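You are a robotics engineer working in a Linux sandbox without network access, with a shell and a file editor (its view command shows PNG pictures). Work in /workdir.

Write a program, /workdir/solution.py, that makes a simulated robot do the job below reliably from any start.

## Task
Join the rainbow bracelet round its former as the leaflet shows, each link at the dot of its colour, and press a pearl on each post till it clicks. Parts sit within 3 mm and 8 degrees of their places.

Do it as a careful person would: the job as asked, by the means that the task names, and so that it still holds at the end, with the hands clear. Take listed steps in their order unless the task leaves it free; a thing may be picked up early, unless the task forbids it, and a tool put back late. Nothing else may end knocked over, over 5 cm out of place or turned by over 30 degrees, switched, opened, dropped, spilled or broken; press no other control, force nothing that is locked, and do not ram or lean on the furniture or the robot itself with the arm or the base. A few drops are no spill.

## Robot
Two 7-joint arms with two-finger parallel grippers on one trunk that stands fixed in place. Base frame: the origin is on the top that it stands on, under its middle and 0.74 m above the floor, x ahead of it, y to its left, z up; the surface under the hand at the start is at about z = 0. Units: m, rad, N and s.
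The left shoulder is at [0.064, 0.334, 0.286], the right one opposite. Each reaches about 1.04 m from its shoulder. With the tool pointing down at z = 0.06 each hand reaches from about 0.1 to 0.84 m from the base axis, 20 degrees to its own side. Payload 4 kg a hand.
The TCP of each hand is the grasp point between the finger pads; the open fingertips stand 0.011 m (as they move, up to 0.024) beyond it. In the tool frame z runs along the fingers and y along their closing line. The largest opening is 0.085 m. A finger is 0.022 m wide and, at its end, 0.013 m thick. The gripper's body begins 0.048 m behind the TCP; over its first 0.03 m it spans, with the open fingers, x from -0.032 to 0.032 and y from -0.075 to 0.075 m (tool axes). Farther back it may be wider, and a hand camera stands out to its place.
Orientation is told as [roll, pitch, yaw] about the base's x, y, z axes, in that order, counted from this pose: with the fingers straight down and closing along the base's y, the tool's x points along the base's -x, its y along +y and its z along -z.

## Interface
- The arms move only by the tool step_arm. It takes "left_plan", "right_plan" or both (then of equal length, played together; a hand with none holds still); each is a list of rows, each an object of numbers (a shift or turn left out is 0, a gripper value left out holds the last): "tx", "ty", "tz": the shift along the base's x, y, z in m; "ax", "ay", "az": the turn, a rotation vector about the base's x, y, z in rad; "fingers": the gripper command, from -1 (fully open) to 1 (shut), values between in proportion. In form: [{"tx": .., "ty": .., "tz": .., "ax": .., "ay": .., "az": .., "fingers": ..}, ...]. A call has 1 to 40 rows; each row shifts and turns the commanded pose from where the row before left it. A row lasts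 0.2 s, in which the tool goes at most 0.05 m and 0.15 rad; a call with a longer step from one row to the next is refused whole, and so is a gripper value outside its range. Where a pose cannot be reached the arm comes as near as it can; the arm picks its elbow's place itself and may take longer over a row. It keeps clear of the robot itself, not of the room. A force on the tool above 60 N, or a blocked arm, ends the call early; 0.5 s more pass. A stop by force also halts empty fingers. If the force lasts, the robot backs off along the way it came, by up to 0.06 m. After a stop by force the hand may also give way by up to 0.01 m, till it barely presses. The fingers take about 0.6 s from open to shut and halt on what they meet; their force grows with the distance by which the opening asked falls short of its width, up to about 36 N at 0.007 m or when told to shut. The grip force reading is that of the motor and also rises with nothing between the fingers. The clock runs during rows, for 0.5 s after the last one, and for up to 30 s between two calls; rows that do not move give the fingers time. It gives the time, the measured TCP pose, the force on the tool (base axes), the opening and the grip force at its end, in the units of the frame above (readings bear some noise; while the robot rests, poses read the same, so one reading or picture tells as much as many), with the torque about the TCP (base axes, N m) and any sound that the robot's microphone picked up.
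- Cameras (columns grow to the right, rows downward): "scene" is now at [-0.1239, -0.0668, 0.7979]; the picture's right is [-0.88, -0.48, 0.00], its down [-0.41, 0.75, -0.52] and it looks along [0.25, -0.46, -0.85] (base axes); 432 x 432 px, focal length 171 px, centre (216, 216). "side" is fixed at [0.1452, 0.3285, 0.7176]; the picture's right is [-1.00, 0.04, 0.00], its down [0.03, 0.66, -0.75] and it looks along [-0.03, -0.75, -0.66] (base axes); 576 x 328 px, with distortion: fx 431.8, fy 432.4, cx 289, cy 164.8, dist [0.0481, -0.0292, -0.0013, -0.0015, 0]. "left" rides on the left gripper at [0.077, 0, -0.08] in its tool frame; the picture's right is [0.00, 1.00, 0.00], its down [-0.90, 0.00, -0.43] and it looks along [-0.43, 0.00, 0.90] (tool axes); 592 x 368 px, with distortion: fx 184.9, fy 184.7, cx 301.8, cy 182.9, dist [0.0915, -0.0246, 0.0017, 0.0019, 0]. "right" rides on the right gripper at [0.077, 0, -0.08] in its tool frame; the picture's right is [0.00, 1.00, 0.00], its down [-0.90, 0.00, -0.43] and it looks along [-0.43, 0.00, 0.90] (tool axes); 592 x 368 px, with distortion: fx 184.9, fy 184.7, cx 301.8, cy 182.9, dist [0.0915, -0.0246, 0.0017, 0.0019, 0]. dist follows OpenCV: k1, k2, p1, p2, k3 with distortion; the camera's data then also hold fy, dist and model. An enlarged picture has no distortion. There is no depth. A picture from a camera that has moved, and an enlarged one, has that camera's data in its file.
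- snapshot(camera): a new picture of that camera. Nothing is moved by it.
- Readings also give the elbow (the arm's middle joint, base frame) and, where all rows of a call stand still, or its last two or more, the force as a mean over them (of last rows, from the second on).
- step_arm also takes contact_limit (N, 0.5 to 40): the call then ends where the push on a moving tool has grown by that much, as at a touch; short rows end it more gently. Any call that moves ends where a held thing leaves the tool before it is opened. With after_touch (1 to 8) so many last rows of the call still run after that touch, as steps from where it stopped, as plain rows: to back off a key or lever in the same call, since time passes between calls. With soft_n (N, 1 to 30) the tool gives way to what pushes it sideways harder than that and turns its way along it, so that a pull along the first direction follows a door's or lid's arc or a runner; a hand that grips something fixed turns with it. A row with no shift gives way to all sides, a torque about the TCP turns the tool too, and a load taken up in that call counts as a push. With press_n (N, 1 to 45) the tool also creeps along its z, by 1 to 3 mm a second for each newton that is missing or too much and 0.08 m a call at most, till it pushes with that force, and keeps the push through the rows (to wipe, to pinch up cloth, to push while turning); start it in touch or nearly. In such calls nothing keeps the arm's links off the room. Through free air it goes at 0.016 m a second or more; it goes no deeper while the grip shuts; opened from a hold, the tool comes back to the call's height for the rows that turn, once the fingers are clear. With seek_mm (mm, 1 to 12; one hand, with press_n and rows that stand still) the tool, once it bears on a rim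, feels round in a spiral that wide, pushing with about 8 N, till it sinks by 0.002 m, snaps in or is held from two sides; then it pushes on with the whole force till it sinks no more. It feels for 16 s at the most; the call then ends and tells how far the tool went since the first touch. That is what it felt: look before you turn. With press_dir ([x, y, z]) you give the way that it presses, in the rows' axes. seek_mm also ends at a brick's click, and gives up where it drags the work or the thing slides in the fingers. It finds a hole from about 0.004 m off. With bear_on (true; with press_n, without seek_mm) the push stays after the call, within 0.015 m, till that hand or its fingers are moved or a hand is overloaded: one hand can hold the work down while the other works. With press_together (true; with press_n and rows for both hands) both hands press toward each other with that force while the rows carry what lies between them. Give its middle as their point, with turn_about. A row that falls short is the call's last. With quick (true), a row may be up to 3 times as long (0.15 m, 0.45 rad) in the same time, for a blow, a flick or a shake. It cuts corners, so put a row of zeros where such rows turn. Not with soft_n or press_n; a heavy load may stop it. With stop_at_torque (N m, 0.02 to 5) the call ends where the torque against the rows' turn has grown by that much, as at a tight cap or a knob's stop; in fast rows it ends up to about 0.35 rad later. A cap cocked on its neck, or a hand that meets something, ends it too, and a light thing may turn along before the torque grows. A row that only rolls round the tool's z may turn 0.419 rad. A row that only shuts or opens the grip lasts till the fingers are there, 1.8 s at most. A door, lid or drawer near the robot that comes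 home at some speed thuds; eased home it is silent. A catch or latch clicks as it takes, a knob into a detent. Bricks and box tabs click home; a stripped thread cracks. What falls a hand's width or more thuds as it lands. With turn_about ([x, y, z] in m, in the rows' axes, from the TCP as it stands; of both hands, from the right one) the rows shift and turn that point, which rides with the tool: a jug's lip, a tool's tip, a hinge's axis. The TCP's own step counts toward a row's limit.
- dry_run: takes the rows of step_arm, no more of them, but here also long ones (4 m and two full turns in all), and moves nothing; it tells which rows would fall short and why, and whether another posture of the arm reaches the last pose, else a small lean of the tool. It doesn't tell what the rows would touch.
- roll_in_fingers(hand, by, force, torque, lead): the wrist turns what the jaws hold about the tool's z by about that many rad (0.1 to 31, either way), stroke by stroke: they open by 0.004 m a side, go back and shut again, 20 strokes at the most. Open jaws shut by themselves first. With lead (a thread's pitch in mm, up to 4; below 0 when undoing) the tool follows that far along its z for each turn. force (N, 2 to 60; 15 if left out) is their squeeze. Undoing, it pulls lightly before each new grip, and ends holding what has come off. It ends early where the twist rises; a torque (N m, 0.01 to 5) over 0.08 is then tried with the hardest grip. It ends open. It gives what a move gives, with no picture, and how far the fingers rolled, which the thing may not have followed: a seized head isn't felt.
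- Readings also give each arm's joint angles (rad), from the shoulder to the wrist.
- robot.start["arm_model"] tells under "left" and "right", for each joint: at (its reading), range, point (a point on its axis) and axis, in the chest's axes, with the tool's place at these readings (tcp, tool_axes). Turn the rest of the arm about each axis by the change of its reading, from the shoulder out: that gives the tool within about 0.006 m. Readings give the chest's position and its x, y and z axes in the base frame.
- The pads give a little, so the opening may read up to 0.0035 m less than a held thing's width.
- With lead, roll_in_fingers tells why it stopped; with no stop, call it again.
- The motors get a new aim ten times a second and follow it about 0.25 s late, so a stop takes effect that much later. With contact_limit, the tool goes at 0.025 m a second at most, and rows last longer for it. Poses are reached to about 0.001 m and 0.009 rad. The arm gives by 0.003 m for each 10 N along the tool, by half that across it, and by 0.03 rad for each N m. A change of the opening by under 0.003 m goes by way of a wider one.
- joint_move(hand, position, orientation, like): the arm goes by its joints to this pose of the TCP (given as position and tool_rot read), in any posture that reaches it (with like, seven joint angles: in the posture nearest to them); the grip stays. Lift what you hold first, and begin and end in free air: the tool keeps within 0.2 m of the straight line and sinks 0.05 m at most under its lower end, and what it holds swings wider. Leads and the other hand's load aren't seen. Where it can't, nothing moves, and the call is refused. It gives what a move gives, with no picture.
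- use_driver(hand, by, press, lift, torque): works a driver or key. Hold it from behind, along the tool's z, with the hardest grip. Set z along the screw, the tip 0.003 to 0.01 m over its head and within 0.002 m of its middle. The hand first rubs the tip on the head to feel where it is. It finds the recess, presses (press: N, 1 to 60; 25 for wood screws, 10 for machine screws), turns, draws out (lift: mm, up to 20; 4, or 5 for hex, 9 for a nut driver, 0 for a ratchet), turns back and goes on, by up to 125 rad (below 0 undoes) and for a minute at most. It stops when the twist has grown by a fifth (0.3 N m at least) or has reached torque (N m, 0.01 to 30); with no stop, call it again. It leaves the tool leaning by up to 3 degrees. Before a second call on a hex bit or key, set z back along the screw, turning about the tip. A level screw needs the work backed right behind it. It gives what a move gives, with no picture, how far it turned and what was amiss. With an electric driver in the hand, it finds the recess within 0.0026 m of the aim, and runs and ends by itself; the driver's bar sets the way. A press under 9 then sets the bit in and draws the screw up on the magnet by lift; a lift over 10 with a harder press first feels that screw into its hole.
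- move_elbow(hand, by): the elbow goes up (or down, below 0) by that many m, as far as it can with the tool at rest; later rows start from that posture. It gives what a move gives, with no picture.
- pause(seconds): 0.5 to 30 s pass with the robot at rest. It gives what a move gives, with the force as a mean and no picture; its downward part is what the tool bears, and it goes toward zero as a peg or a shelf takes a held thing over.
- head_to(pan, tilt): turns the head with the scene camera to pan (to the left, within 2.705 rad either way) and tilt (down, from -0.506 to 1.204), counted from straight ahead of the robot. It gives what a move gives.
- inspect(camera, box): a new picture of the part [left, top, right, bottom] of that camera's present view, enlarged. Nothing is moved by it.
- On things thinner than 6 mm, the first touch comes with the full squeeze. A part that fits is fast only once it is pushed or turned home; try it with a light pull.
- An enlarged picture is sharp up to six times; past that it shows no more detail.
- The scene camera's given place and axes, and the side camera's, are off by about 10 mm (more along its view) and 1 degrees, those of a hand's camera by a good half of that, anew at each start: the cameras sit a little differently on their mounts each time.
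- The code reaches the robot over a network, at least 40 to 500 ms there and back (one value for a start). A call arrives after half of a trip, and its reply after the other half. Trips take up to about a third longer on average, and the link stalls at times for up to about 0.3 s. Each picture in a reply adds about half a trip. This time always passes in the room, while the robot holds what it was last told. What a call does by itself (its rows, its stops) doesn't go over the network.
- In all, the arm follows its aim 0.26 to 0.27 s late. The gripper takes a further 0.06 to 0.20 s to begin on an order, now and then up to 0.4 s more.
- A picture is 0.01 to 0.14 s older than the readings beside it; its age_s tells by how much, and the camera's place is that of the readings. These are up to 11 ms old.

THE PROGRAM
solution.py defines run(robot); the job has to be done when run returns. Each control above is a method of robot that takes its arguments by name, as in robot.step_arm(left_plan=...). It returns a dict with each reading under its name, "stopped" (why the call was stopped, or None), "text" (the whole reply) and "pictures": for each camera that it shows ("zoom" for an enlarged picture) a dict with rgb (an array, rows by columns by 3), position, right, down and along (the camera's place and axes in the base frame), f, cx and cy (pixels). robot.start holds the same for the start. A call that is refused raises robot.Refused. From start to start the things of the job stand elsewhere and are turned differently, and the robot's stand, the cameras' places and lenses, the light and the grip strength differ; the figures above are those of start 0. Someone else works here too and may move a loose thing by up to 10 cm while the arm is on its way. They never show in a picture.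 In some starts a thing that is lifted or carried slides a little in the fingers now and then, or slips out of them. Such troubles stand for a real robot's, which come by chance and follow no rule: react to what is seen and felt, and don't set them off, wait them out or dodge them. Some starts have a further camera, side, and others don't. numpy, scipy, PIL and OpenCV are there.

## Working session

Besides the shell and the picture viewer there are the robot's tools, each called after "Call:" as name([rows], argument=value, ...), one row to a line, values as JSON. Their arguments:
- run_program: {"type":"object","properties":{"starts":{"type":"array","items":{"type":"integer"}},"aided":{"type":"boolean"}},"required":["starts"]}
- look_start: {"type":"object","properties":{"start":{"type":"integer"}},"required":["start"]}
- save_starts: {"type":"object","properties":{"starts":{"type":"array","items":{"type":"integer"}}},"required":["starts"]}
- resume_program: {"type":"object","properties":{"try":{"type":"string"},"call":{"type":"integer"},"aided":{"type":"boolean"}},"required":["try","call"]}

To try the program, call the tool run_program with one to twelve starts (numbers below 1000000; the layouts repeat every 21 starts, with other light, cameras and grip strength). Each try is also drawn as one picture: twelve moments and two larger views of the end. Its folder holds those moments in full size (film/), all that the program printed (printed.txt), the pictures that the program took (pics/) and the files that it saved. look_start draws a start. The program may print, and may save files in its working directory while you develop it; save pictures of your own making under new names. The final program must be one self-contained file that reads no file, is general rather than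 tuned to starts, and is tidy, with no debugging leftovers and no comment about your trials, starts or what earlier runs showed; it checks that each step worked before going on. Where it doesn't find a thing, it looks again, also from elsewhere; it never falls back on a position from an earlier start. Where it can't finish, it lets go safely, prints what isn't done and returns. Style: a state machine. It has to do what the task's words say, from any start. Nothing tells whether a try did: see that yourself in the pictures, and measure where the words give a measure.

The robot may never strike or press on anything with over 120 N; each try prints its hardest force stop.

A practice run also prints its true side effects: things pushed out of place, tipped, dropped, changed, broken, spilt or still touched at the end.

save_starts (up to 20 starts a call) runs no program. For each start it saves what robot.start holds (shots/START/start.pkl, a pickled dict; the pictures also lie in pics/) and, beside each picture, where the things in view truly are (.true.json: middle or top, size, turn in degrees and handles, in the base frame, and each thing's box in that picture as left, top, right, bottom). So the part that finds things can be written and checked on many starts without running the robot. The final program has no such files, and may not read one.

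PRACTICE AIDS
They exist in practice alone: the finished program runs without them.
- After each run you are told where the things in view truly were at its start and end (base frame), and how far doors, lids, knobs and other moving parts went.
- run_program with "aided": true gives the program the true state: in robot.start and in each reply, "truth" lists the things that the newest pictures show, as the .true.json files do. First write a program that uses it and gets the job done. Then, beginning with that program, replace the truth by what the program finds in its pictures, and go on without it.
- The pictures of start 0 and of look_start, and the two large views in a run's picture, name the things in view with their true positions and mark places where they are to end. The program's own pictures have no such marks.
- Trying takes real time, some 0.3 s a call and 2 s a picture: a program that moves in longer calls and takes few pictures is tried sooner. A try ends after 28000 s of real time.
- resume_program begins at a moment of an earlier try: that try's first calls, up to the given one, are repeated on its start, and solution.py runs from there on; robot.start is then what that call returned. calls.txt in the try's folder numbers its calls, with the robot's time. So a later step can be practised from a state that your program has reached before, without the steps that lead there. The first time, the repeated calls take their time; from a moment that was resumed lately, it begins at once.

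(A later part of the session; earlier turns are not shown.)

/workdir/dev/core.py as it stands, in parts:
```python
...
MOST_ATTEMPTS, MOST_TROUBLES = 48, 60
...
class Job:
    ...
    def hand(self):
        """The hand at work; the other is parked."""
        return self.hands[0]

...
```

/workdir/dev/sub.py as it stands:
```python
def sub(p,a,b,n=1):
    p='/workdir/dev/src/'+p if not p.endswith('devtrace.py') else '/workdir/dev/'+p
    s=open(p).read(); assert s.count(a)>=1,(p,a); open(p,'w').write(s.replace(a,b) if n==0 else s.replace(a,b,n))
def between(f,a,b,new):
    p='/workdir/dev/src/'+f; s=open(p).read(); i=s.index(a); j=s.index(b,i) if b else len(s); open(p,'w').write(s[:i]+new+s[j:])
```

```bash
cd /workdir; cat dev/src/60_job.py
```

```text
# ---------------------------------------------------------------- the job

CLEAR_HEIGHT, OVER_PINS = 0.34, PIN_HEIGHT + 2.5 * MM
MOST_ATTEMPTS, MOST_TROUBLES = 48, 60
# Where a part is aimed on each further try to set it over its posts or pins: along the pads, and across them.
TRIALS = np.array([(0, 0), (0, 0), (1, 0), (-1, 0), (0, 0.9), (0, -0.9), (2.3, 0), (-2.3, 0)]) * MM

Step = namedtuple("Step", "name kind seat")


class Job:
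    """The state machine. Each state is a method that does one thing, checks it, and returns the next state."""

    def __init__(self, robot):
        readings = dict(robot.start)
        self.robot, self.hands = robot, [Hand(robot, side, readings) for side in ("left", "right")]
        self.scene = Scene(self.hands)
        self.planner = Planner(self.scene)
        self.lookout = Lookout(robot, self.scene, self.planner)
        self.rough_centre, self.formers = None, {}
        self.step = self.part = self.transfer = None
        self.risked = None  # The working pose that the hand is bound for, to be shunned if that goes wrong.
        self.bracelet_views = []
        self.attempts, self.troubles, self.trial = Counter(), 0, 0

    def run(self):
        state = self.get_ready
        while state:
            try:
                state = state()
            except Exception as trouble:  # Whatever has gone wrong, the hand must not be left as it is.
                print(f"{state.__name__}: {trouble}")
                self.troubles += 1
                state = self.recover if self.troubles < MOST_TROUBLES + 3 else self.give_up
        left = ["the former wasn't found"] if self.scene.former is None else [step.name for step in self.open_steps()]
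        print("Not done: " + ", ".join(left) if left else "The bracelet is finished.")

    @property
    def hand(self):
        """The hand at work; the other is parked."""
        return self.hands[0]

    @property
    def load(self):
        return apply(self.transfer.hold.held, self.transfer.part.shape.corners[::3])

    def steps(self):
        """The leaflet's steps. Of the posts, those in the tightest corner get their pearls first."""
        former = self.scene.former
        posts = sorted(enumerate(pearl_seats(former), 1),
                       key=lambda post: self.scene.tall_distance(post[1][:3, 3]).round(2))
        return ([Step(f"{colour} link", colour, seat_of(former, colour)) for colour in ("red", *LEAFLET_ORDER)]
                + [Step(f"pearl {number}", "pearl", seat) for number, seat in posts])

    def in_seat(self, part):
        aside, above = mismatch(part, self.scene.seat(part))
        return aside < 3 * MM and above < (6 * MM if part.shape is PEARL else 2.1 * MM) and tilt(part.pose) < UPRIGHT

    def seated_in(self, step):
        return [part for part in self.scene.known_parts
                if part.seated and part.kind == step.kind and mismatch(part, step.seat)[0] < 12 * MM]

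    def open_steps(self):
        return [step for step in self.steps()
                if not any(part.clicked or step.kind != "pearl" for part in self.seated_in(step))]

    def loose_parts(self):
        return [part for part in self.scene.parts if part.kind == self.step.kind and not part.seated]

    def seats(self):
        """The ways in which the part of this step can be left in its seat.

        Close by something tall, the hand gains room if the part leans away from it; let go, the part rights itself.
        """
        kind, seat = self.step.kind, self.scene.on_posts(self.step.kind, self.step.seat)
        if kind == "pearl":
            angles = np.arange(72) * 5 * DEG
            tightest = angles[self.scene.tall_distance(apply(seat, polar(0.01, angles))).argmin()]
            leans = itertools.product(*np.array([(-4, 0, 4), (-5, 0, 5), (10, 12.5, 15)]) * DEG)
            return ([Goal(seat @ turn(z=yaw), 0.0, 0.0, True) for yaw in YAWS]
                    + [Goal(seat @ turn(z=tightest + yaw) @ turn(x=roll, y=-askew), 4 * MM,
                            1 + 6 * np.hypot(roll, askew), True) for yaw, roll, askew in leans])
        if kind in POST_COLOURS:
            places = [resting(POST_LINK, seat @ turn(y=-askew * DEG), seat[2, 3]) for askew in (0, 5, 8)]
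            corners = carried(raised(np.array(places), OVER_PINS), POST_LINK.corners)
            gaps = self.scene.tall_distance(corners).min(1) - LOAD_MARGIN
            return [Goal(place, 0.0, 9 * tilt(place) + 3 * np.exp(-gap / (1.5 * MM)), True)
                    for place, gap in zip(places, gaps)]
        # Fingers on a hole link's ends have to let go over its neighbours; it then slides down the posts.
        return [Goal(seat, drop, 30 * drop, True) for drop in (0.0, 11.5 * MM)]

    def park(self, hand):
        self.planner.travel(hand, self.planner.route(hand, np.r_[PARKED, hand.joints[6]]))

    def set_fingers(self, opening):
        """Open or shut the empty fingers, where there is room for that."""
        hand = self.hand
        roomy = self.planner.roomy(hand, hand.aim, opening)
        if not np.allclose(roomy, hand.aim):
            hand.move([roomy], 8 * MM)
        hand.open(opening)

    def bring_fingertips(self, tool, joints):
        """Bring the shut fingers to just over a working pose, and return that place."""
        hand, before = self.hand, shift(z=3 * MM) @ tool
        self.set_fingers(0.0)
        self.risked, self.bracelet_views = tool, []
        self.planner.travel_over(hand, tool, joints)
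        if not hand.feel([shift(z=-6 * MM) @ self.planner.hover(hand, before), before], TOUCH_FORCE):
            raise Hindered("the fingertips met something on their way down")
        return before

    def measure_load(self):
        """See how the part sits in the fingers; tell whether it is seen there."""
        hand, (_, part, hold, *_) = self.hand, self.transfer
        held = self.lookout.find_in_fingers(hand, part, hold.held)
        if held is not None:
            self.transfer, part.pose = self.transfer._replace(hold=hold._replace(held=held)), hand.pose @ held
        return held is not None

    def redirect(self, goals, spare=0.0):
        """Make the best of these goals that of the part in the fingers; tell whether one of them can be reached."""
        hand, (_, part, hold, *_) = self.hand, self.transfer
        transfer = self.planner.transfer(hand, part, [hold._replace(cost=0.0, joints=hand.joints)], goals, spare)
        self.transfer = transfer or self.transfer
        return transfer is not None

    # ---- states: getting ready

    def get_ready(self):
        """Raise both hands, find the former with the head, and park the arm that stands nearer to it."""
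        for hand in self.hands:
            if hand.pose[2, 3] < CLEAR_HEIGHT:
                hand.rise(CLEAR_HEIGHT - hand.pose[2, 3])
        self.rough_centre = self.lookout.scan_for_former()
        if self.rough_centre is None:
            for hand in self.hands:
                self.park(hand)
            self.rough_centre = self.lookout.scan_for_former()
        if self.rough_centre is None:
            return None
        self.hands.sort(key=lambda hand: -norm(hand.arm.foot - self.rough_centre))
        self.park(self.hands[1])
        return self.take_over

    def take_over(self):
        """Let the working hand measure the former, once, and see the scene as its camera does."""
        scene, hand = self.scene, self.hand
        if not hand.calibrated:
            self.formers[hand] = self.lookout.calibrate(hand, self.rough_centre)
            if not hand.calibrated:
                raise Hindered("the former's dots could not be measured")
        earlier, scene.former, self.bracelet_views = scene.former, self.formers[hand], []
        if earlier is None:
            starter = scene.links["red"]
            starter.pose, starter.seated = seat_of(scene.former, "red"), True
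            return self.choose
        for part in scene.known_parts:
            part.pose = scene.former @ inverse(earlier) @ part.pose
        return self.choose

    def change_hands(self):
        self.park(self.hand)
        self.hands.reverse()
        return self.take_over

    # ---- states: moving one part

    def choose(self):
        """Plan the next move for the first step that is still open."""
        for part in self.scene.known_parts:
            part.seated = part.seated or self.in_seat(part)
        steps = self.open_steps()
        links = [step for step in steps if step.kind != "pearl"]
        steps = [step for step in links[:1] or steps if self.attempts[step.name] < MOST_ATTEMPTS]
        if not steps or self.troubles >= MOST_TROUBLES:
            return self.check_all
        self.step = steps[0]
        self.attempts[self.step.name] += 1
        if self.seated_in(self.step):
            return self.press_on
        parts = sorted((part for part in self.loose_parts() if part.pose is not None),
                       key=lambda part: norm(part.middle - self.step.seat[:3, 3]))
        if not parts:
            return self.search
        on_former = norm(parts[0].middle - self.scene.centre) < DISC_RADIUS
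        if on_former and self.attempts[self.step.name] < MOST_ATTEMPTS / 2:
            del parts[1:]  # What has fallen on the former is in the way, and goes first.
        self.transfer = self.planner.choose(self.hands, parts, self.seats())
        if self.transfer is None and parts[0].examined:
            crowd = [part for part in self.scene.known_parts if not part.seated and part is not parts[0]
                     and norm(part.middle - parts[0].middle) < part.shape.radius + parts[0].shape.radius + 12 * MM]
            rescues = (self.planner.rescue(self.hands, part) for part in parts[:1] + crowd)
            self.transfer = next(filter(None, rescues), None)
        self.part = self.transfer.part if self.transfer else parts[0]
        if self.transfer is None:
            return self.push if self.part.examined else self.examine
        return self.approach if self.transfer.hand is self.hand else self.change_hands

    def search(self):
        self.scene.forget_loose_parts()
        self.set_fingers(FULL_OPENING)
        if not self.lookout.search(self.hand, self.loose_parts()):
            self.attempts[self.step.name] += MOST_ATTEMPTS // 2
        self.scene.note_felt()
        return self.choose

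    def examine(self):
        """Look closely at where the part was last."""
        part, self.risked = self.part, None
        self.set_fingers(FULL_OPENING)
        self.lookout.examine(self.hand, part, part.pose)
        return self.search if part.pose is None else self.choose

    def approach(self):
        """Bring the open fingers over the part and see whether it still lies as planned."""
        hand, (_, part, hold, *_) = self.hand, self.transfer
        self.set_fingers(hold.grip.width + PLAY)
        self.risked = hold.tool
        self.planner.travel_over(hand, hold.tool, hold.joints)
        planned = part.pose = hold.tool @ hold.held
        found = self.lookout.find_again(hand, part)
        if found is None:
            return self.examine
        part.pose = found
        return self.pick if mismatch(part, planned)[0] < 3.5 * MM else self.choose

    def pick(self):
        hand, (_, part, hold, *_) = self.hand, self.transfer
        tool = part.pose @ inverse(hold.held)
        if hand.feel([shift(z=-6 * MM) @ self.planner.hover(hand, tool), tool], TOUCH_FORCE):
            hand.grip()
            if -3 * MM < hand.opening - hold.grip.width < 1.5 * MM:
                self.risked, self.trial = None, 0
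                hand.move(self.planner.way_out(hand, hand.aim, self.load), 8 * MM)
                return self.carry
            hand.open(hold.grip.width + PLAY)
        raise Hindered(f"the fingers did not close on the {part.kind} part as planned")

    def carry(self):
        hand, (_, _, hold, goal, joints, _) = self.hand, self.transfer
        self.risked = shift(z=goal.drop) @ goal.pose @ inverse(hold.held)
        self.planner.travel_over(hand, self.risked, joints, self.load)
        return self.align

    def align(self):
        """See how the part sits in the fingers and where the posts stand, and aim accordingly."""
        hand, scene, goal = self.hand, self.scene, self.transfer.goal
        if not self.measure_load():
            return self.let_go
        part = self.transfer.part
        if goal.is_seat and part.shape is not POST_LINK:
            view = hand.look(scene.centre + LINK_HEIGHT * UP, 0.12)
            view.screens.append(Part(part.kind, part.pose).hides)
            post_links = [scene.links[colour] for colour in POST_COLOURS]
            self.lookout.measure_seated(self.bracelet_views + [view], post_links, ON_PINS)
            goal = goal._replace(pose=scene.on_posts(part.kind, goal.pose))
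        return self.set_down if self.redirect([goal], LEAST_GAP) else self.replan

    def replan(self):
        """Find another goal for the part as it is held."""
        hand, part, planner = self.hand, self.part, self.planner
        if self.transfer.goal.drop and not self.transfer.goal.is_seat:
            choices = [lambda: planner.rightings(hand, part)]
        else:
            choices = [self.seats, lambda: planner.stopovers(hand, part, self.seats())]
        self.trial += 1
        if self.trial < len(TRIALS) and any(self.redirect(goals()) for goals in choices):
            return self.carry
        return self.let_go

    def set_down(self):
        """Lower the part by touch. How deep it gets tells whether it has gone over its posts or pins."""
        hand, (_, part, hold, goal, *_) = self.hand, self.transfer
        aside = TRIALS[self.trial] @ polar(1.0, bearing(hand.aim[:3, 1]) + np.array([90, 0]) * DEG)
        tool = shift(*aside + goal.drop * UP) @ goal.pose @ inverse(hold.held)
        straight = OVER_PINS if part.shape is POST_LINK else np.inf
        over, beside = self.planner.way_out(hand, tool, self.load, straight)
        way_in = [beside, over] if part.shape is POST_LINK else [shift(z=-6 * MM) @ over]
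        self.bracelet_views = []
        let_fall = goal.is_seat and goal.drop
        hand.feel(way_in + [shift(z=0 if let_fall else -4 * MM - goal.drop) @ tool], TOUCH_FORCE, 2.5 * MM)
        pressed = goal.is_seat and part.shape is PEARL and not let_fall
        tolerance = (1.8 + 0.15 * self.trial) * MM if goal.is_seat and not pressed else 4 * MM
        if hand.pose[2, 3] - tool[2, 3] < tolerance:
            if pressed:
                hand.push_home()
            return self.release
        hand.move(self.planner.way_out(hand, hand.aim, self.load, straight), 6 * MM)
        self.trial += 1
        return self.align if self.trial < len(TRIALS) else self.let_go

    def release(self):
        hand, (_, part, hold, goal, *_) = self.hand, self.transfer
        hand.open(hold.grip.width + PLAY)
        part.pose = self.scene.on_posts(part.kind, self.step.seat) if goal.is_seat else goal.pose
        part.seated, part.clicked, self.risked = goal.is_seat, hand.clicked, None
        hand.move(self.planner.way_out(hand, hand.aim), 6 * MM)
        if goal.is_seat:
            return self.inspect
        part.stopovers += 1
        return self.examine if goal.drop else self.choose

    def press_on(self):
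        """Press a pearl that sits loosely on its post with the shut fingertips."""
        pearl = self.seated_in(self.step)[0]
        pearl.pose = shift(z=CLICK_TRAVEL) @ self.step.seat
        sweep = self.planner.touch(self.hands, pearl)
        if sweep is None:
            raise Hindered("the fingertips can't get at the pearl")
        hand, tool, _, joints, _ = sweep
        if hand is not self.hand:
            return self.change_hands
        before = self.bring_fingertips(tool, joints)
        hand.clicked = False
        for _ in range(2):
            hand.feel([shift(z=-4 * MM) @ tool], TOUCH_FORCE, 1.5 * MM)
            home = hand.bear_down()
            hand.move([before], 4 * MM)
            if home:
                break
        hand.move(self.planner.way_out(hand, before), 6 * MM)
        pearl.clicked, self.risked = True, None
        if not hand.clicked:
            self.planner.shunned.append(tool)
        return self.inspect_closely

    def push(self):
        """Push a part that can't be gripped where it lies to more room, with the shut fingertips behind it."""
        part, sweep = self.part, self.planner.push(self.hands, self.part)
        if sweep is None:
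            return self.drag
        hand, tool, stroke, joints, _ = sweep
        if hand is not self.hand:
            return self.change_hands
        self.bring_fingertips(tool, joints)
        if not hand.feel([tool, shift(*stroke) @ tool], TOUCH_FORCE, 3 * MM):
            self.planner.shunned.append(tool)
        moved = (hand.pose - tool)[:3, 3] * [1, 1, 0]
        hand.move(self.planner.way_out(hand, shift(*-2 * MM * unit(stroke)) @ hand.aim), 6 * MM)
        part.pose, self.risked = shift(*moved) @ part.pose, None
        return self.examine

    def drag(self):
        """Draw a part that can't be pushed to more room, with the shut fingertips on its top.

        The strokes begin short, since a part that rolls lags behind the fingers.
        """
        part, sweep = self.part, self.planner.drag(self.hands, self.part)
        if sweep is None:
            raise Hindered(f"the fingers can't get at the {part.kind} part")
        hand, tool, stroke, joints, _ = sweep
        if hand is not self.hand:
            return self.change_hands
        before = self.bring_fingertips(tool, joints)
        for share in (0.2, 0.4, 0.7):
            hand.feel([before, shift(z=-4 * MM) @ tool], TOUCH_FORCE / 2, 1.5 * MM)
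            bearing_on = shift(z=-2.5 * MM) @ hand.aim
            hand.feel([bearing_on, shift(*share * stroke) @ bearing_on], FIRM_PUSH, 2 * MM)
            hand.rise(8 * MM)
        hand.move(self.planner.way_out(hand, hand.aim), 6 * MM)
        part.pose, self.risked = shift(*0.8 * stroke) @ part.pose, None
        return self.examine

    # ---- states: checking and recovering

    def misplaced(self, views):
        """The parts of the bracelet that these pictures don't show in their seats."""
        seated = [part for part in self.scene.parts if part.seated]
        unseen = self.lookout.measure_seated(views, seated, IN_SEAT)
        return [part for part in seated if part in unseen or not self.in_seat(part)]

    def inspect(self):
        self.bracelet_views = [self.hand.look(self.scene.centre + LINK_HEIGHT * UP, 0.12)]
        return self.inspect_closely if self.part in self.misplaced(self.bracelet_views) else self.choose

    def inspect_closely(self):
        """Look at the bracelet from two sides. What isn't in its seat is a loose part; a high pearl hasn't clicked."""
        hand, centre = self.hand, self.scene.centre + LINK_HEIGHT * UP
        self.set_fingers(FULL_OPENING)
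        self.bracelet_views = [hand.look(centre, 0.12)
                               for _ in self.lookout.views_round(hand, centre, (0.19, 0.19), 0.05)]
        for part in self.misplaced(self.bracelet_views):
            print(f"the {part.kind} part isn't in its seat")
            part.pose, part.seated = None, False
        for pearl in self.scene.pearls:
            pearl.clicked &= pearl.seated and mismatch(pearl, self.scene.seat(pearl))[1] < CLICK_TRAVEL / 2
        return self.choose

    def recover(self):
        """After a step that failed: go on with what is still held, or get the fingers free and look at all anew."""
        hand = self.hand
        hand.rest()
        if self.risked is not None:
            self.planner.shunned.append(self.risked)
            self.risked = None
        if self.scene.former is None:
            return self.get_ready
        if not hand.calibrated:
            return self.take_over
        if hand.grip_width is not None and hand.opening > 3 * MM:
            hand.grip_width = hand.opening
            hand.move(self.planner.way_out(hand, hand.aim, self.load), 6 * MM)
            return self.replan if self.measure_load() else self.let_go
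        hand.grip_width = None
        hand.move(self.planner.way_out(hand, hand.aim), 6 * MM)
        self.scene.forget_loose_parts()
        return self.inspect_closely

    def let_go(self):
        """Put whatever the fingers hold gently down on the bare table."""
        hand, (_, part, hold, *_) = self.hand, self.transfer
        part.pose = hand.pose @ hold.held
        if self.redirect(self.planner.clearings(part), LEAST_GAP):
            tool = self.transfer.goal.pose @ inverse(hold.held)
            self.planner.travel_over(hand, tool, self.transfer.joints, self.load)
        hand.feel([shift(z=-hand.pose[2, 3]) @ hand.aim], TOUCH_FORCE, 3 * MM)
        hand.open(hand.opening + PLAY)
        return self.recover

    def give_up(self):
        """Nothing can be planned any more: lower what is still held till it touches, let go, and lift the hand."""
        hand, holding = self.hand, self.hand.grip_width is not None
        hand.grip_width = None
        with contextlib.suppress(Hindered, self.robot.Refused):
            if holding:
                hand.feel([shift(z=-hand.pose[2, 3]) @ hand.aim], TOUCH_FORCE, 3 * MM)
                hand.open(hand.opening + PLAY)
            hand.rise(BRACELET_TOP)
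        return None

    def check_all(self):
        """Look over the finished work once more, then take the hand away."""
        before = len(self.open_steps())
        self.inspect_closely()
        if len(self.open_steps()) > before and self.troubles < MOST_TROUBLES:
            return self.choose
        next(self.lookout.views_round(self.hand, self.scene.centre, (0.4, 0.3), 0.0), None)
        return None


def run(robot):
    Job(robot).run()
```

```bash
cd /workdir; cat dev/src/55_lookout.py; grep -n "self.side\|calibrated" dev/src/30_hand.py
```

```text
# ---------------------------------------------------------------- looking

def pearl_stands(view, fit):
    """Whether the fit of an upright pearl is beyond doubt, and no hole shows on its top."""
    return (fit.score > STANDING_FIT
            and hole_evidence([view], pearl_at(apply(fit.pose, PEARL.middle), 0.0, np.pi)) < 0.05)


def mismatch(part, place):
    """How far the part's joints, or a pearl's foot, lie from where that pose would have them: aside and above."""
    points = np.zeros((1, 3)) if part.shape is PEARL else part.shape.joints
    offsets = apply(part.pose, points) - apply(place, points)
    return norm(offsets[:, :2]).max(), offsets[:, 2].max()


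class Lookout:
    """Takes pictures and keeps the scene up to date with them."""

    def __init__(self, robot, scene, planner):
        self.robot, self.scene, self.planner = robot, scene, planner

    def head_view(self):
        """A picture from the head, with its colours balanced on the grey of the arms."""
        view = View(self.robot.snapshot(camera="scene")["pictures"]["scene"])
        bones = np.array([[hand.arm.foot, *hand.arm.forward(hand.joints[None])[1][0, 1::2]]
                          for hand in self.scene.hands])
        view.balance(np.linspace(bones[:, :-1], bones[:, 1:], 25).reshape(-1, 3), ARM_TINT)
        return view

    def scan_for_former(self):
        """Roughly where the former stands; the head turns till it sees it."""
        place = spot_former(self.head_view())
        for pan, tilt_down in itertools.product((0.0, -1.1, 1.1, -2.2, 2.2), (1.05, 0.6)):
            if place is None:
                self.robot.head_to(pan=pan, tilt=tilt_down)
                place = spot_former(self.head_view())
        return place

    def views_round(self, hand, target, distances, radius, slant=0.0, taken=()):
        """Bring the camera to one viewpoint after another, each turned unlike the poses taken before."""
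        taken = list(taken)
        for distance in distances:
            way = self.planner.way_to_look(hand, target, distance, radius, slant, taken)
            if way:
                self.planner.travel(hand, way)
                taken.append(hand.pose)
                yield distance

    def calibrate(self, hand, centre):
        """Measure the mount and the cast of the hand's camera, and the former's pose; None if that fails."""
        scene, sightings, overviews, centre = self.scene, [], [self.head_view()], centre.copy()
        for distance in self.views_round(hand, centre, (0.4, 0.19, 0.19, 0.19, 0.4, 0.22, 0.4, 0.25), 0.06):
            view = hand.look(centre, 0.16 if sightings else 0.22)
            found = balance_on_former(view, centre)
            if found:
                former = found[0]
                sightings.append((view, found[1]))
                centre[:] = former[:3, 3]
                hand.cast = np.median([view.cast for view, _ in sightings], 0)
            if distance > 0.3:
                overviews.append(hand.look())
            if scene.leaflet is None and sightings:
                scene.leaflet = find_leaflet(overviews, centre)
            if len(sightings) >= 4 and distance > 0.3:
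                hand.mount, former, misfit = calibrate(sightings, former)
                if misfit < 0.7:
                    for view in overviews[1:]:
                        view.remount(hand.mount)
                    if not any(other.calibrated for other in scene.hands):
                        scene.leaflet = find_leaflet(overviews, centre)
                    hand.calibrated = True
                    return former
        return None

    def search(self, hand, wanted):
        """Look for all parts whose places aren't known, ever farther afield; tell whether a wanted one is found."""
        scene = self.scene
        rounds = [(scene.centre, (0.4, 0.4, 0.4), 2), (scene.centre, (0.3, 0.4, 0.3), 12)]
        rounds += [(scene.centre + polar(0.22, angle), (0.3, 0.3), 8) for angle in np.arange(6) * 60 * DEG]
        for number, (target, distances, spare_spots) in enumerate(rounds):
            doubtful, examined = [], []
            for _ in self.views_round(hand, target, distances, 0.15):
                doubtful += self.survey(hand, spare_spots)
                if len(scene.known_parts) + sum(score > STANDING_FIT for score, _, _ in doubtful) >= len(scene.parts):
                    break
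            for _, kind, place in sorted(doubtful, key=lambda sighting: -sighting[0]):
                point = apply(place, shape_of(kind).middle)
                is_new = all(norm(point - other) > 12 * MM for other in examined)
                if scene.missing(kind) and len(examined) < 6 and is_new:
                    examined.append(point)
                    self.examine(hand, scene.missing(kind)[0], place)
            if len(scene.known_parts) == len(scene.parts) or (number and any(part.pose is not None for part in wanted)):
                return True
        return False

    def spots(self, hand, view, kind):
        """Where a picture shows what may be a part of that kind, apart from those that are known."""
        scene = self.scene
        known = np.array([part.middle for part in scene.known_parts if part.kind == kind]
                         + list(dot_places(scene.former)))
        return [point for point in (spot_pearls(view) if kind == "pearl" else spot_links(view, kind))
                if norm(point - scene.centre) < 0.6 and scene.in_sight(view.eye, point, hand)
                and (scene.leaflet is None or scene.leaflet_distance(point) > 0)
                and view.off_sight(known if kind != "pearl" else known[:-6], point).min(initial=1) > 6 * MM
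                and not any(hides(point[None], view.eye)[0] for hides in view.screens)]

    def survey(self, hand, spare_spots):
        """Note the bare table and the parts standing in sight; return what may have fallen: score, kind, pose."""
        scene, view, doubtful = self.scene, hand.look(), []
        self.note_bare_table(view)
        for kind in (*RING_COLOURS, "pearl"):
            count = len(scene.missing(kind))
            for point in self.spots(hand, view, kind)[:count + spare_spots] if count else ():
                if scene.missing(kind):
                    fit, standing = self.identify(hand.look(point, 0.09), kind, point)
                    if standing:
                        part = scene.missing(kind)[0]
                        part.pose, part.examined = fit.pose, False
                    elif fit.score > LINK_FIT:
                        doubtful.append((fit.score, kind, fit.pose))
                    elif kind != "pearl":
                        doubtful.append((fit.score, kind, pose(point - shape_of(kind).middle)))
        return doubtful

    def note_bare_table(self, view):
        scene, steps, table = self.scene, np.arange(-0.3, 0.301, 0.02), table_mask(view, self.scene.centre)
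        spots = np.array([(x, y, 0) for x in steps for y in steps]) + (*scene.centre[:2], scene.table)
        round_about = np.vstack([polar(radius, np.arange(12) * 30 * DEG) for radius in (0.01, 0.03, 0.05)])
        bare = View.sample(table, view.project(spots[:, None] + round_about)).mean(1) > 0.97
        scene.bare_table = np.vstack([scene.bare_table, spots[bare]])

    def identify(self, view, kind, point):
        """The fit of a part that is seen near a point, and whether it plainly stands upright: on the table, a
        pearl on the felt."""
        scene = self.scene
        aside = norm((point - scene.centre)[:2]) > DISC_RADIUS + 0.01
        if kind == "pearl":
            white, ground = (View.sample(view.hsv[..., 2], view.project(centre + polar(radius, YAWS)))
                             for centre, radius in ((point, 4 * MM), (point * [1, 1, 0], 14 * MM)))
            on_felt = aside and np.median(ground) < 0.55 * np.median(white)
            floor = scene.table + (FELT_HEIGHT * on_felt if aside else DISC_HEIGHT)
            fit = fit_shape([view], kind, pearl_at(view.on_plane(view.project(point), floor + PEARL.middle[2])),
                            ON_LEVEL_GROUND)
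            return fit, on_felt and pearl_stands(view, fit)
        guesses = link_guesses(view, kind, point, scene.table + DISC_HEIGHT * (not aside))
        upright = best_fit(fit_shape([view], kind, guess, ON_LEVEL_GROUND) for guess in guesses[:2])
        if upright.score > SURE_FIT:
            return upright, aside
        return best_fit(fit_shape([view], kind, guess, ANYHOW) for guess in guesses), False

    def examine(self, hand, part, expected):
        """Find out from above and two sides how a part lies near a pose; if it isn't there, its place is unknown."""
        scene, part.pose, part.examined = self.scene, None, True
        point = centre = apply(expected, part.shape.middle)
        views = [hand.look(point, 0.08) for _ in self.views_round(hand, point, (0.2,), 0.02)]
        spots = self.spots(hand, views[0], part.kind)[:6] if views else []
        if not spots:
            return
        pixel = views[0].project(min(spots, key=lambda spot: views[0].off_sight(point, spot)))
        line = np.array([views[0].on_plane(pixel, scene.table + z) for z in np.arange(5, 45) * MM])
        point = line[np.abs(line[:, 2] - point[2]).argmin()]
        views += [hand.look(point, 0.08)
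                  for _ in self.views_round(hand, point, (0.2, 0.2), 0.02, 42 * DEG, [hand.pose])]
        misses = [np.min([np.full(len(line), 6 * MM)]
                         + [view.off_sight(line, spot) for spot in self.spots(hand, view, part.kind)[:8]], 0)
                  for view in views[1:]]
        middle = line[(sum(misses) + 0.02 * norm(line - point)).argmin()]
        on_former = norm((middle - scene.centre)[:2]) < DISC_RADIUS + 0.01
        floors = scene.table + np.array([0, DISC_HEIGHT, DISC_HEIGHT + BOSS_HEIGHT] if on_former else [0, FELT_HEIGHT])
        if part.shape is PEARL:
            fit = fit_pearl(views, middle, scene.known_parts)
        else:
            fit = fit_link(views, part.kind, shift(*middle - centre) @ expected, floors, scene.known_parts)
        if fit.score > (PEARL_FIT if part.shape is PEARL else CLOSE_FIT) and scene.has_room(part.shape, fit.pose):
            sunk = floors - apply(fit.pose, part.shape.corners)[:, 2].min()
            part.pose = shift(z=sunk[sunk < 2.5 * MM].max(initial=0)) @ fit.pose

    def find_again(self, hand, part):
        """The part's pose, as seen from right over it; None if it no longer lies there as it did."""
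        view = hand.look(part.middle, 0.07)
        others = [other for other in self.scene.known_parts if other is not part]
        freedom = (3, 3, 0.3, 0.4, 0.4, 0.1) if part.shape is PEARL else ON_LEVEL_GROUND
        fit = fit_shape([view], part.kind, part.pose, freedom, WIDEST_SEARCH, others)
        if part.examined:
            found = fit.score > (LINK_FIT if part.shape is PEARL else CLOSE_FIT)
        else:
            found = pearl_stands(view, fit) if part.shape is PEARL else fit.score > LINK_FIT
        return fit.pose if found else None

    def find_in_fingers(self, hand, part, held):
        """The part's pose in the tool frame; None if it isn't seen there."""
        middle = apply(held, part.shape.middle)
        view = hand.look(apply(hand.pose, middle), 0.06)
        start, axes = view.tool @ held, view.tool[:3, :3]
        if part.shape is PEARL:
            # Neither its turn nor its distance from the camera shows in its round outline.
            sight = unit(apply(view.tool, middle) - view.eye)
            across = unit(np.cross(axes[:, 1], sight))
            fit = fit_shape([view], part.kind, start, ACROSS_SIGHT, WIDEST_SEARCH,
                            axes=np.c_[across, np.cross(sight, across), sight])
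        else:
            fit = twisted = fit_shape([view], part.kind, start, IN_FINGERS, NARROW_SEARCH, axes=axes)
            for _ in range(2):
                twisted = fit_shape([view], part.kind, twisted.pose, TWISTED, WIDE_SEARCH[1:], axes=axes)
            fit = twisted if twisted.score > fit.score + 0.005 else fit
            if fit.score < 0.72:
                slides = [shift(*middle + (x * MM, 0, z * MM)) @ turn(y=angle * DEG) @ shift(*-middle) @ held
                          for x, z, angle in itertools.product((0, -3, 3), (0, 3), (0, -14, 14))]
                slid = best_fit(fit_shape([view], part.kind, view.tool @ slide, SLID, axes=axes) for slide in slides)
                fit = slid if slid.score > fit.score + 0.06 else fit
        return inverse(view.tool) @ fit.pose if fit.score > CLOSE_FIT else None

    def measure_seated(self, views, parts, freedom):
        """Bring the poses of parts in the bracelet up to date; return those that aren't seen there.

        What the links have in common of their heights over their seats is the camera's error, and is taken off.
        """
        scene, unseen = self.scene, []
        for part in parts:
            others = [other for other in scene.known_parts if other is not part and other.seated]
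            fit = fit_shape(views, part.kind, scene.seat(part), freedom, WIDE_SEARCH[1:], others)
            if fit.score > (SEATED_PEARL_FIT if part.shape is PEARL else SEATED_FIT):
                part.pose = fit.pose
            else:
                unseen.append(part)
        seen = [part for part in parts if part not in unseen]
        error = np.median([0.0] + [mismatch(part, scene.seat(part))[1] for part in seen if part.shape is not PEARL])
        for part in seen:
            part.pose = shift(z=-error) @ part.pose
        return unseen
91:        self.robot, self.side, self.readings = robot, side, readings
95:        self.mount, self.cast, self.calibrated = np.zeros(6), np.zeros(2), False
103:        return np.array(self.readings[f"{self.side}_{name}"], float)
129:        return self._note(self.robot.step_arm(**{f"{self.side}_plan": rows}, **options))
192:            stopped = self._note(self.robot.joint_move(hand=self.side, position=(goal[:3, 3] - self.bias).tolist(),
219:            reply = self.robot.snapshot(camera=self.side)
223:            reply = self.robot.inspect(camera=self.side, box=plain.box_round(point, span))
225:        view = View(reply["pictures"][self.side if point is None else "zoom"], self.mount, self.cast)
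226:        if not self.calibrated:
```

```bash
cd /workdir; sed -n '/def strokes/,$p' dev/src/50_planner.py; cat dev/ex6.py; cat dev/build.py
```

```text
    def strokes(self, part, lengths):
        """Level ways (of these lengths in mm) for a part in a corner, with the room gained on each; best first."""
        strokes = np.vstack([np.zeros(3), *polar(np.array(lengths)[:, None] * MM, FINE_YAWS[::3])])
        body = apply(part.pose, part.shape.corners) + 1.5 * MM * UP
        ways = body + strokes[:, None, None] * np.linspace(0.2, 1, 5)[:, None, None]
        blocked = self.scene.low_distance(ways, 5 * MM, part).min((1, 2)) < -1.5 * MM
        tall = self.scene.tall_distance(ways).min((1, 2))
        blocked |= tall < min(tall[0], 0.06) - 1 * MM
        rings = polar(part.shape.radius + np.array([5, 12, 20])[:, None] * MM, YAWS).reshape(-1, 3)
        round_about = part.middle + 3 * MM * UP + rings
        low = (self.scene.low_distance(round_about + strokes[:, None], 5 * MM, part) > 0).mean(1)
        room = low + 5 * np.minimum(self.scene.tall_distance(part.middle + strokes), 0.1)
        return sorted(zip(strokes[1:], (room - room[0] - blocked)[1:]), key=lambda stroke: -stroke[1])

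    def way_to_look(self, hand, target, distance, radius, slant, unlike):
        """A way to where the camera sees a target of that radius at a slant, turned unlike earlier poses; or None."""
        ray = np.array([-np.sin(18 * DEG), 0, np.cos(18 * DEG)])
        turns = list(itertools.product(np.arange(12) * 30 * DEG, np.array([-20, 0, -40, 15, -60]) * DEG, (1.0, 1.3)))
        tools = np.array([pose(target, tool_axes(yaw, lean))
                          @ shift(*-(hand.camera_on_tool[:3, 3] + ray * distance * farther))
                          for yaw, lean, farther in turns])
        joints, cost = hand.arm.solve(tools)
        eyes = carried(tools, hand.camera_on_tool[None, :3, 3])
        rim = target + polar(radius, np.arange(8) * 45 * DEG)
        hidden = 1 - self.scene.in_sight(eyes, np.vstack([rim, [target] * 4]), hand).mean(1)
        cost += 6 * hidden + [(0.8 + 3 * slant) * abs(lean + 18 * DEG + slant) + 3 * (farther - 1)
                              for _, lean, farther in turns]
        cost += 0.3 * np.abs(joints - hand.joints).max(1)
        for tool in unlike:
            apart = Rotation.from_matrix(tools[:, :3, :3] @ tool[:3, :3].T).magnitude()
            cost += 4 * np.maximum(1 - apart / (70 * DEG), 0)
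        cost[(self.scene.travel_gaps(hand, joints) < TRAVEL_GAP) | (hidden > 0.6)] = np.inf
        for best in np.argsort(cost)[:min(4, np.isfinite(cost).sum())]:
            with contextlib.suppress(Hindered):
                return self.route(hand, joints[best])
        return None

    def route(self, hand, goal_joints, load=NO_LOAD):
        """Postures on a free way to the given one; from each to the next all joints move evenly."""
        ends = np.array([hand.joints, goal_joints])
        end_tools, end_gaps = hand.arm.forward(ends)[0], self.scene.travel_gaps(hand, ends, load)

        def clear(joints):
            away = norm(hand.arm.forward(joints)[0][:, None, :3, 3] - end_tools[:, :3, 3])
            needed = np.minimum((end_gaps - 2 * MM + 0.1 * away).min(1), TRAVEL_GAP)
            return self.scene.travel_gaps(hand, joints, load) >= needed

        def detours():
            tools = [shift(z=height) @ tool for tool in end_tools for height in (0.02, 0.05, 0.1, 0.2, 0.3)]
            tools += [tool @ shift(z=-back) for tool in end_tools for back in (0.06, 0.15)]
            seeds = list(np.repeat(ends, 5, axis=0)) + list(np.repeat(ends, 2, axis=0))
            for share in (0.0, 0.25, 0.5, 0.75, 1.0):
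                seed, place = np.array([1 - share, share]) @ ends, np.array([1 - share, share]) @ end_tools[:, :3, 3]
                asides = [np.zeros(3), *polar([0.06, 0.14] * 4, np.arange(8) * 45 * DEG)]
                for twist, height, aside in itertools.product({0.0, share, 1.0}, (0.01, 0.08, 0.2, 0.33), asides):
                    seeds.append(np.r_[seed[:6], np.array([1 - twist, twist]) @ ends[:, 6]])
                    tools.append(pose(place + aside + height * UP, hand.arm.forward(seeds[-1][None])[0][0, :3, :3]))
            joints, reached = hand.arm.follow(np.array(tools), seeds)
            return joints[reached & clear(joints)]

        @functools.lru_cache(maxsize=None)
        def passable(a, b):
            return clear(np.linspace(nodes[a], nodes[b], int(np.abs(nodes[b] - nodes[a]).max() / 0.02) + 2)).all()

        nodes = ends
        if not passable(0, 1):
            nodes = np.vstack([ends, detours()])
        tips = hand.arm.forward(nodes)[0][:, :3, 3]
        turns, moves = np.abs(nodes[:, None] - nodes).max(2), norm(tips[:, None] - tips)
        legs = turns + 2 * moves + 0.2 * (turns > 0)
        # A load is carried low, so that it has not far to fall.
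        climb = 15 * bool(len(load)) * np.maximum(tips[:, 2] - end_tools[:, 2, 3].max(), 0)
        lengths = legs[0][:, None] + legs + legs[1] + np.maximum.outer(climb, climb)
        first, last = (clear(np.linspace(end, nodes, 8).reshape(-1, 7)).reshape(8, -1).all(0) for end in ends)
        lengths[~np.outer(first, last)] = np.inf
        ways = np.argsort(lengths, axis=None)[:np.isfinite(lengths).sum()]
        for way in ways[np.unique(np.geomspace(1, len(ways), 400).astype(int)) - 1] if len(ways) else ():
            a, b = divmod(way, len(nodes))
            if passable(0, a) and passable(b, 1) and passable(a, b):
                stretches = [np.linspace(nodes[m], nodes[n], int(max(turns[m, n] / 1.6, moves[m, n] / 0.22)) + 2)
                             for m, n in ((0, a), (a, b), (b, 1)) if m != n]
                return [joints for stretch in stretches for joints in stretch[1:]]
        raise Hindered("there is no free way")
"""practice experiment: the fingers open in mid-carry, also again for a part that was dropped before"""
import sys,os; sys.path.insert(0,'/workdir/dev')
import core, devtrace
from core import *
def run(robot,first=0.25,again=0.3,most=5,limit=3000,near=0.3):
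    rng=np.random.default_rng(int(os.getcwd().split('start')[-1])+int(os.getcwd().split('/')[-1][:3])*1000); dropped=[]; seen=[None]; carry=Job.carry
    def dropping(s):
        h,(_,part,hold,goal,joints,_)=s.hand,s.transfer
        if s.trial or len(dropped)>=most or rng.random()>(again if s.step.name in dropped else first): return carry(s)
        dropped.append(s.step.name)
        P=s.planner; over=P.roomy(h,P.hover(h,shift(z=goal.drop)@goal.pose@inverse(hold.held),s.load),h.opening,s.load); way=P.route(h,h.arm.follow(over[None],joints[None])[0][0],s.load)
        way=[h.joints]+way; k=rng.integers(1,len(way)); u=rng.uniform(.05,1); late=rng.random()<near
        if late: k,u=len(way)-1,rng.uniform(.8,1)
        P.travel(h,way[1:k]+[way[k-1]+u*(way[k]-way[k-1])],s.load); w=h.grip_width
        d=polar(rng.uniform(0,.004 if late else .012),rng.uniform(0,6.3)); print('drop',part.kind[:2],np.round(apply(h.pose@hold.held,part.shape.middle)*1e3).astype(int),end=' ')
        h._step([dict(tx=d[0],ty=d[1],fingers=1-2*(w+.012)/FULL_OPENING),dict(tx=d[0],ty=d[1]),dict(tx=d[0],ty=d[1]),{},{},{'fingers':1.0},{},{}]); h.aim=h.pose
        raise Hindered('forced drop')
    dropping.__name__='carry'; Job.carry=dropping
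    devtrace.run(robot,limit=limit)
import glob,sys
src=''.join(open(f).read() for f in sorted(glob.glob('/workdir/dev/src/*.py')))
open('/workdir/dev/core.py','w').write(src)
if 'final' in sys.argv: open('/workdir/solution.py','w').write(src)
```

```bash
cd /workdir/dev; python3 - <<'E'
from sub import *
sub('60_job.py','MOST_ATTEMPTS, MOST_TROUBLES = 48, 60','MOST_ATTEMPTS, MOST_TROUBLES, MOST_CALIBRATIONS = 48, 60, 8')
sub('60_job.py','''        if self.scene.former is None:
            return self.get_ready
        if not hand.calibrated:
            return self.take_over
''','''        if not hand.calibrated:
            self.attempts[hand.side] += 1
            if self.attempts[hand.side] >= MOST_CALIBRATIONS:
                return self.give_up
            return self.get_ready if self.scene.former is None else self.take_over
''')
E
cd ..; python3 dev/build.py; grep -n "def take_over" -A8 dev/core.py | head -20; cat dev/devtrace.py; cat dev/t75.py
```

```text
2074:    def take_over(self):
2075-        """Let the working hand measure the former, once, and see the scene as its camera does."""
2076-        scene, hand = self.scene, self.hand
2077-        if not hand.calibrated:
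2078-            self.formers[hand] = self.lookout.calibrate(hand, self.rough_centre)
2079-            if not hand.calibrated:
2080-                raise Hindered("the former's dots could not be measured")
2081-        earlier, scene.former, self.bracelet_views = scene.former, self.formers[hand], []
2082-        if earlier is None:
"""Development wrapper: runs core.run with logging into log.txt / data.pkl (not part of the final program)."""
import sys,time,pickle,traceback,functools,warnings
warnings.filterwarnings('ignore','Gimbal')
sys.path.insert(0,'/workdir/dev')
import core
from core import *
def show(T): return None if T is None else '('+' '.join(f'{x:.1f}' for x in T[:3,3]*1e3)+' | '+' '.join(f'{x:.1f}' for x in Rotation.from_matrix(T[:3,:3]).as_euler('xyz',degrees=True))+')'
class Cut(BaseException): pass
def run(robot,hook=None,limit=1500):
    LOG=open('log.txt','w'); D=dict(views=[],fits=[],moves=[]); J=[None]; calls=[0]
    def now(): return J[0].hands[0].readings['time'] if J[0] else 0
    def log(*a): print(f'{now():6.1f} c{calls[0]}',*a,file=LOG,flush=True)
    class R:
        Refused=robot.Refused; start=robot.start
        def __getattr__(s,n):
            def f(**k):
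                calls[0]+=1
                if now()>limit: raise Cut
                t0=now(); q0=n=='joint_move' and np.array(J[0].hands[0].readings[k['hand']+'_joint angles'])
                try: r=getattr(robot,n)(**k)
                except robot.Refused as e:
                    log('  REFUSED',n,str(e)[:150])
                    if n=='joint_move':
                        h=[x for x in J[0].hands if x.side==k['hand']][0]; G=h.arm.forward(np.array([k['like']]))[0][0]
                        log('     from',np.round(h.joints,3).tolist(),'to',np.round(k['like'],3).tolist(),'open',h.opening,show(h.pose),show(G))
                        S=[h.aim]+interpolate(h.aim,G,0.03,0.1); rows=[dict(zip(('tx','ty','tz','ax','ay','az'),np.concatenate(difference(a,b)).tolist())) for a,b in zip(S,S[1:])][:40]
                        try: log('     dry',len(rows),robot.dry_run(**{h.side+'_plan':rows})['text'][:700].replace('\n',' / '))
                        except Exception as e2: log('dry failed',e2)
                    raise
                if n=='joint_move':
                    q1=np.array(r[k['hand']+'_joint angles']); D['moves'].append((t0,r['time'],q0,np.array(k['like']),q1))
                    if np.abs(q1-k['like']).max()>.15: log('    STRAYED',np.round(k['like'],2),np.round(q1-k['like'],2))
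                h=[l for l in r['text'].splitlines() if l.startswith('heard')]
                if h or (r.get('stopped') and 'as much as was asked' not in r['stopped']): log('    <',n,'stopped:',str(r.get('stopped'))[:160] if 'as much as' not in str(r.get('stopped')) else '',*h)
                return r
            return f
    D['states']=[]
    def snap(s,n):
        sc=s.scene; t=s.transfer
        D['states'].append(dict(name=n,time=now(),call=calls[0],side=s.hand.side,former=sc.former,leaflet=sc.leaflet,felt=sc.felt,parts=[(p.kind,p.pose,p.seated,p.clicked) for p in sc.parts],bare=sc.bare_table if n in('choose','replan') else None,
            part=s.part and sc.parts.index(s.part),step=s.step and tuple(s.step),joints={h.side:h.joints for h in s.hands},opening={h.side:h.opening for h in s.hands},shunned=list(s.planner.shunned),
            transfer=t and dict(grip=t.part.shape.grips.index(t.hold.grip),tool=t.hold.tool,held=t.hold.held,goal=tuple(t.goal),joints=t.joints)))
    def wrap(cls,name,after):
        f=getattr(cls,name)
        @functools.wraps(f)
        def g(*a,**k):
            t=time.process_time(); r=f(*a,**k); after(r,time.process_time()-t,*a,**k); return r
        setattr(cls,name,g)
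    for n in 'get_ready take_over change_hands choose search approach pick carry align set_down release inspect inspect_closely recover let_go check_all press_on replan examine drag push give_up'.split():
        if not hasattr(Job,n): continue
        def mk(n,f):
            @functools.wraps(f)
            def g(s):
                J[0]=s; log(n.upper(),s.hand.side[0],s.step.name if s.step else ''); snap(s,n)
                if hook: hook(s,n,log)
                try: return f(s)
                except Hindered as e: log('  !! Hindered',e); raise
                except Exception: log('  !! BUG',traceback.format_exc()[-900:]); raise
            return g
        setattr(Job,n,mk(n,getattr(Job,n)))
    def looked(v,dt,h,point=None,span=0):
        v.id=len(D['views']); D['views'].append(dict(png=cv2.imencode('.png',v.rgb)[1],told=v.told,focal=v.focal,centre=v.centre,dist=v.distortion,opening=h.opening,tool=v.tool,mount=h.mount,side=h.side,truth=h.readings.get('truth'),call=calls[0],time=now()))
    wrap(Hand,'look',looked)
    def fitted(r,dt,views,kind,start,freedom,spreads=None,others=(),axes=np.eye(3)):
        D['fits'].append(dict(views=[v.id for v in views],kind=kind,start=start,freedom=freedom,pose=r.pose,score=r.score,others=[(o.kind,o.pose) for o in others],by=sys._getframe(2).f_code.co_name))
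    wrap(core,'fit_shape',fitted)
    def lastfits(n0): return ' '.join(f"{f['score']:.2f}" for f in D['fits'][n0:][:8])
    mark=[0]
    wrap(Planner,'sweep',lambda r,dt,*a: log('  sweep',*(['none'] if r is None else [r.hand.side,show(r.tool),np.round(r.stroke*1e3),f'cost {r.cost:.1f}']),f'{dt:.1f}s'))
    def truth(h,pt):
        T=[t for t in h.readings.get('truth') or [] if norm(np.array(t['centre'])-pt)<.03 and t['name'] in('pearl cap','bracelet link')]
        return [(t['name'][:2],t['centre'],t.get('tilt')) for t in sorted(T,key=lambda t:norm(np.array(t['centre'])-pt))[:1]]
    wrap(Hand,'bear_down',lambda r,dt,h: log('  bore down',r,'F',h._read('ft_force'),'lag',np.round(difference(h.aim,h.pose)[0]*1e3,1)))
    def since():
        s=lastfits(mark[0]); mark[0]=len(D['fits']); return f"v{len(D['views'])-1} [{s}]"
    def rel(T): return show(inverse(J[0].scene.former)@T) if T is not None else None
    wrap(core,'calibrate',lambda r,dt,*a: log('  calibrated',np.round(r[0]*1e3,1),show(r[1]),round(r[2],2)))
    wrap(core,'find_leaflet',lambda r,dt,*a: log('  leaflet',show(r),f'{dt:.1f}s'))
    wrap(Lookout,'identify',lambda r,dt,s,v,kind,p: log('  identify',kind,show(r[0].pose),r[1],since(),truth(J[0].hand,p)))
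    wrap(Lookout,'examine',lambda r,dt,s,h,part,pt: log('  examine',part.kind,np.round(apply(pt,part.shape.middle)*1e3),show(part.pose),'tilt',part.pose is not None and round(tilt(part.pose)/DEG),'best',max([round(f['score'],2) for f in D['fits'][mark[0]:]],default=0),since()[:4],truth(h,apply(pt,part.shape.middle)),f'{dt:.1f}s'))
    wrap(Lookout,'find_again',lambda r,dt,s,h,part: log('  again',show(r),'was',show(part.pose),since()))
    def infing(r,dt,s,h,part,held):
        if r is None: return log('  in fingers: none',since())
        d=apply(r,part.shape.middle)-apply(held,part.shape.middle)
        log('  in fingers moved',np.round(d*1e3,1),np.round(difference(held,r)[1]/DEG,1),f'open {h.opening*1e3:.1f}',since())
    wrap(Lookout,'find_in_fingers',infing)
    def measured(r,dt,s,views,parts,fr):
        o=[]
        for p in parts:
            seat=min((st.seat for st in J[0].steps() if st.kind==p.kind),key=lambda S:norm(S[:3,3]-p.pose[:3,3])); a,b=mismatch(p,seat); o.append(f"{p.kind[:2]}{'?' if p in r else ''} {a*1e3:.1f}/{b*1e3:.1f}")
        n0=mark[0]; mark[0]=len(D['fits']); log('  ring',' '.join(o),[v.id for v in views],' '.join(f"{f['score']:.2f}" for f in D['fits'][n0:]),f'{dt:.1f}s')
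    wrap(Lookout,'measure_seated',measured)
    def chosen(t,dt,*a):
        if t is None: return log('  no plan',f'{dt:.1f}s')
        pick=t.hold.tool
        log(f"  plan {t.hand.side} {'seat' if t.goal.is_seat else 'STAGE '+show(t.goal.pose)} w{t.hold.grip.width*1e3:.0f} tilt {tilt(t.goal.pose)/DEG:.0f} lean {np.degrees(np.arctan2(-pick[2,0],-pick[2,2])):.0f} drop {t.goal.drop*1e3:.0f} cost {t.cost:.2f} {dt:.1f}s")
    wrap(Planner,'choose',chosen)
    wrap(Job,'redirect',lambda r,dt,s,goals,spare=0: r and len(goals)==1 or log('  redirect',len(goals),r,*(['seat' if s.transfer.goal.is_seat else 'STAGE',f'tilt {tilt(s.transfer.goal.pose)/DEG:.0f} drop {s.transfer.goal.drop*1e3:.1f} cost {s.transfer.cost:.1f}'] if r else [])))
    def felt(r,dt,h,goals,force,length=0):
        d=difference(goals[-1],h.pose); log(f'  feel {force} reached {r} off',np.round(d[0]*1e3,1),np.round(d[1]/DEG,1),'F',h._read('ft_force'),f'open {h.opening*1e3:.1f}')
    wrap(Hand,'feel',felt)
    wrap(Hand,'grip',lambda r,dt,h: log(f'  gripped {h.opening*1e3:.1f}'))
    try: core.run(R())
    except Cut: print('CUT at limit')
    except Exception: log(traceback.format_exc()); print(traceback.format_exc()[-600:])
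    finally:
        log('END'); pickle.dump(D,open('data.pkl','wb'))
import cast
from st import *
np.set_printoptions(precision=1,suppress=True,linewidth=170)
job=job_at('046',654321,205.7,'choose'); sc=job.scene; blue=sc.links['blue']; blue.seated=False; blue.examined=True
mount=np.array([-0.39,7.92,-3.32,-3.3,-3.7,-14.1])*1e-3
d='/workdir/runs/044_start654321/pics/'
res=[]
for ks in((195,202,205),(218,225,228),(257,262,268),(282,286,290)):
    V=[View(cast.pic(d+f"{k}_zoom.png"),mount if ks[0]>230 else np.array([-1.5,4.4,-1.5,7.8,-5.9,10.2])*1e-3) for k in ks]
    c=[max(blobs(v.mask('blue'),20),key=lambda b:b[1])[0] for v in V]
    mid=np.mean([v.on_plane(p,0.008 if ks[0]>200 else .02) for v,p in zip(V,c)],0)
    f=fit_link(V,'blue',pose(mid),np.array([0.0003,.0126]),[])
    blue.pose=f.pose; res.append(f.pose)
    print(ks,'mid',blue.middle*1000,'score',round(f.score,2),'tilt',np.degrees(tilt(f.pose)).round(),'x',f.pose[:3,0]*10,'y',f.pose[:3,1]*10,'foot',norm((blue.middle-[.06,-.33,0])[:2])*1000)
    print('  strokes',[((s*1000).round()[:2].tolist(),round(g,2)) for s,g in job.planner.strokes(blue,(18,40))[:4]])
    for name in('push','drag'):
        w=getattr(job.planner,name)(job.hands,blue)
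        print('  ',name,w and (w.hand.side,w.tool[:3,3]*1000,w.tool[:3,2]*10,w.tool[:3,1]*10,w.stroke*1000,round(w.cost,1),[round(g,2) for s,g in job.planner.strokes(blue,(18,40)) if unit(s)@unit(w.stroke)>.999]))
pickle.dump(res,open('t75.pkl','wb'))
```

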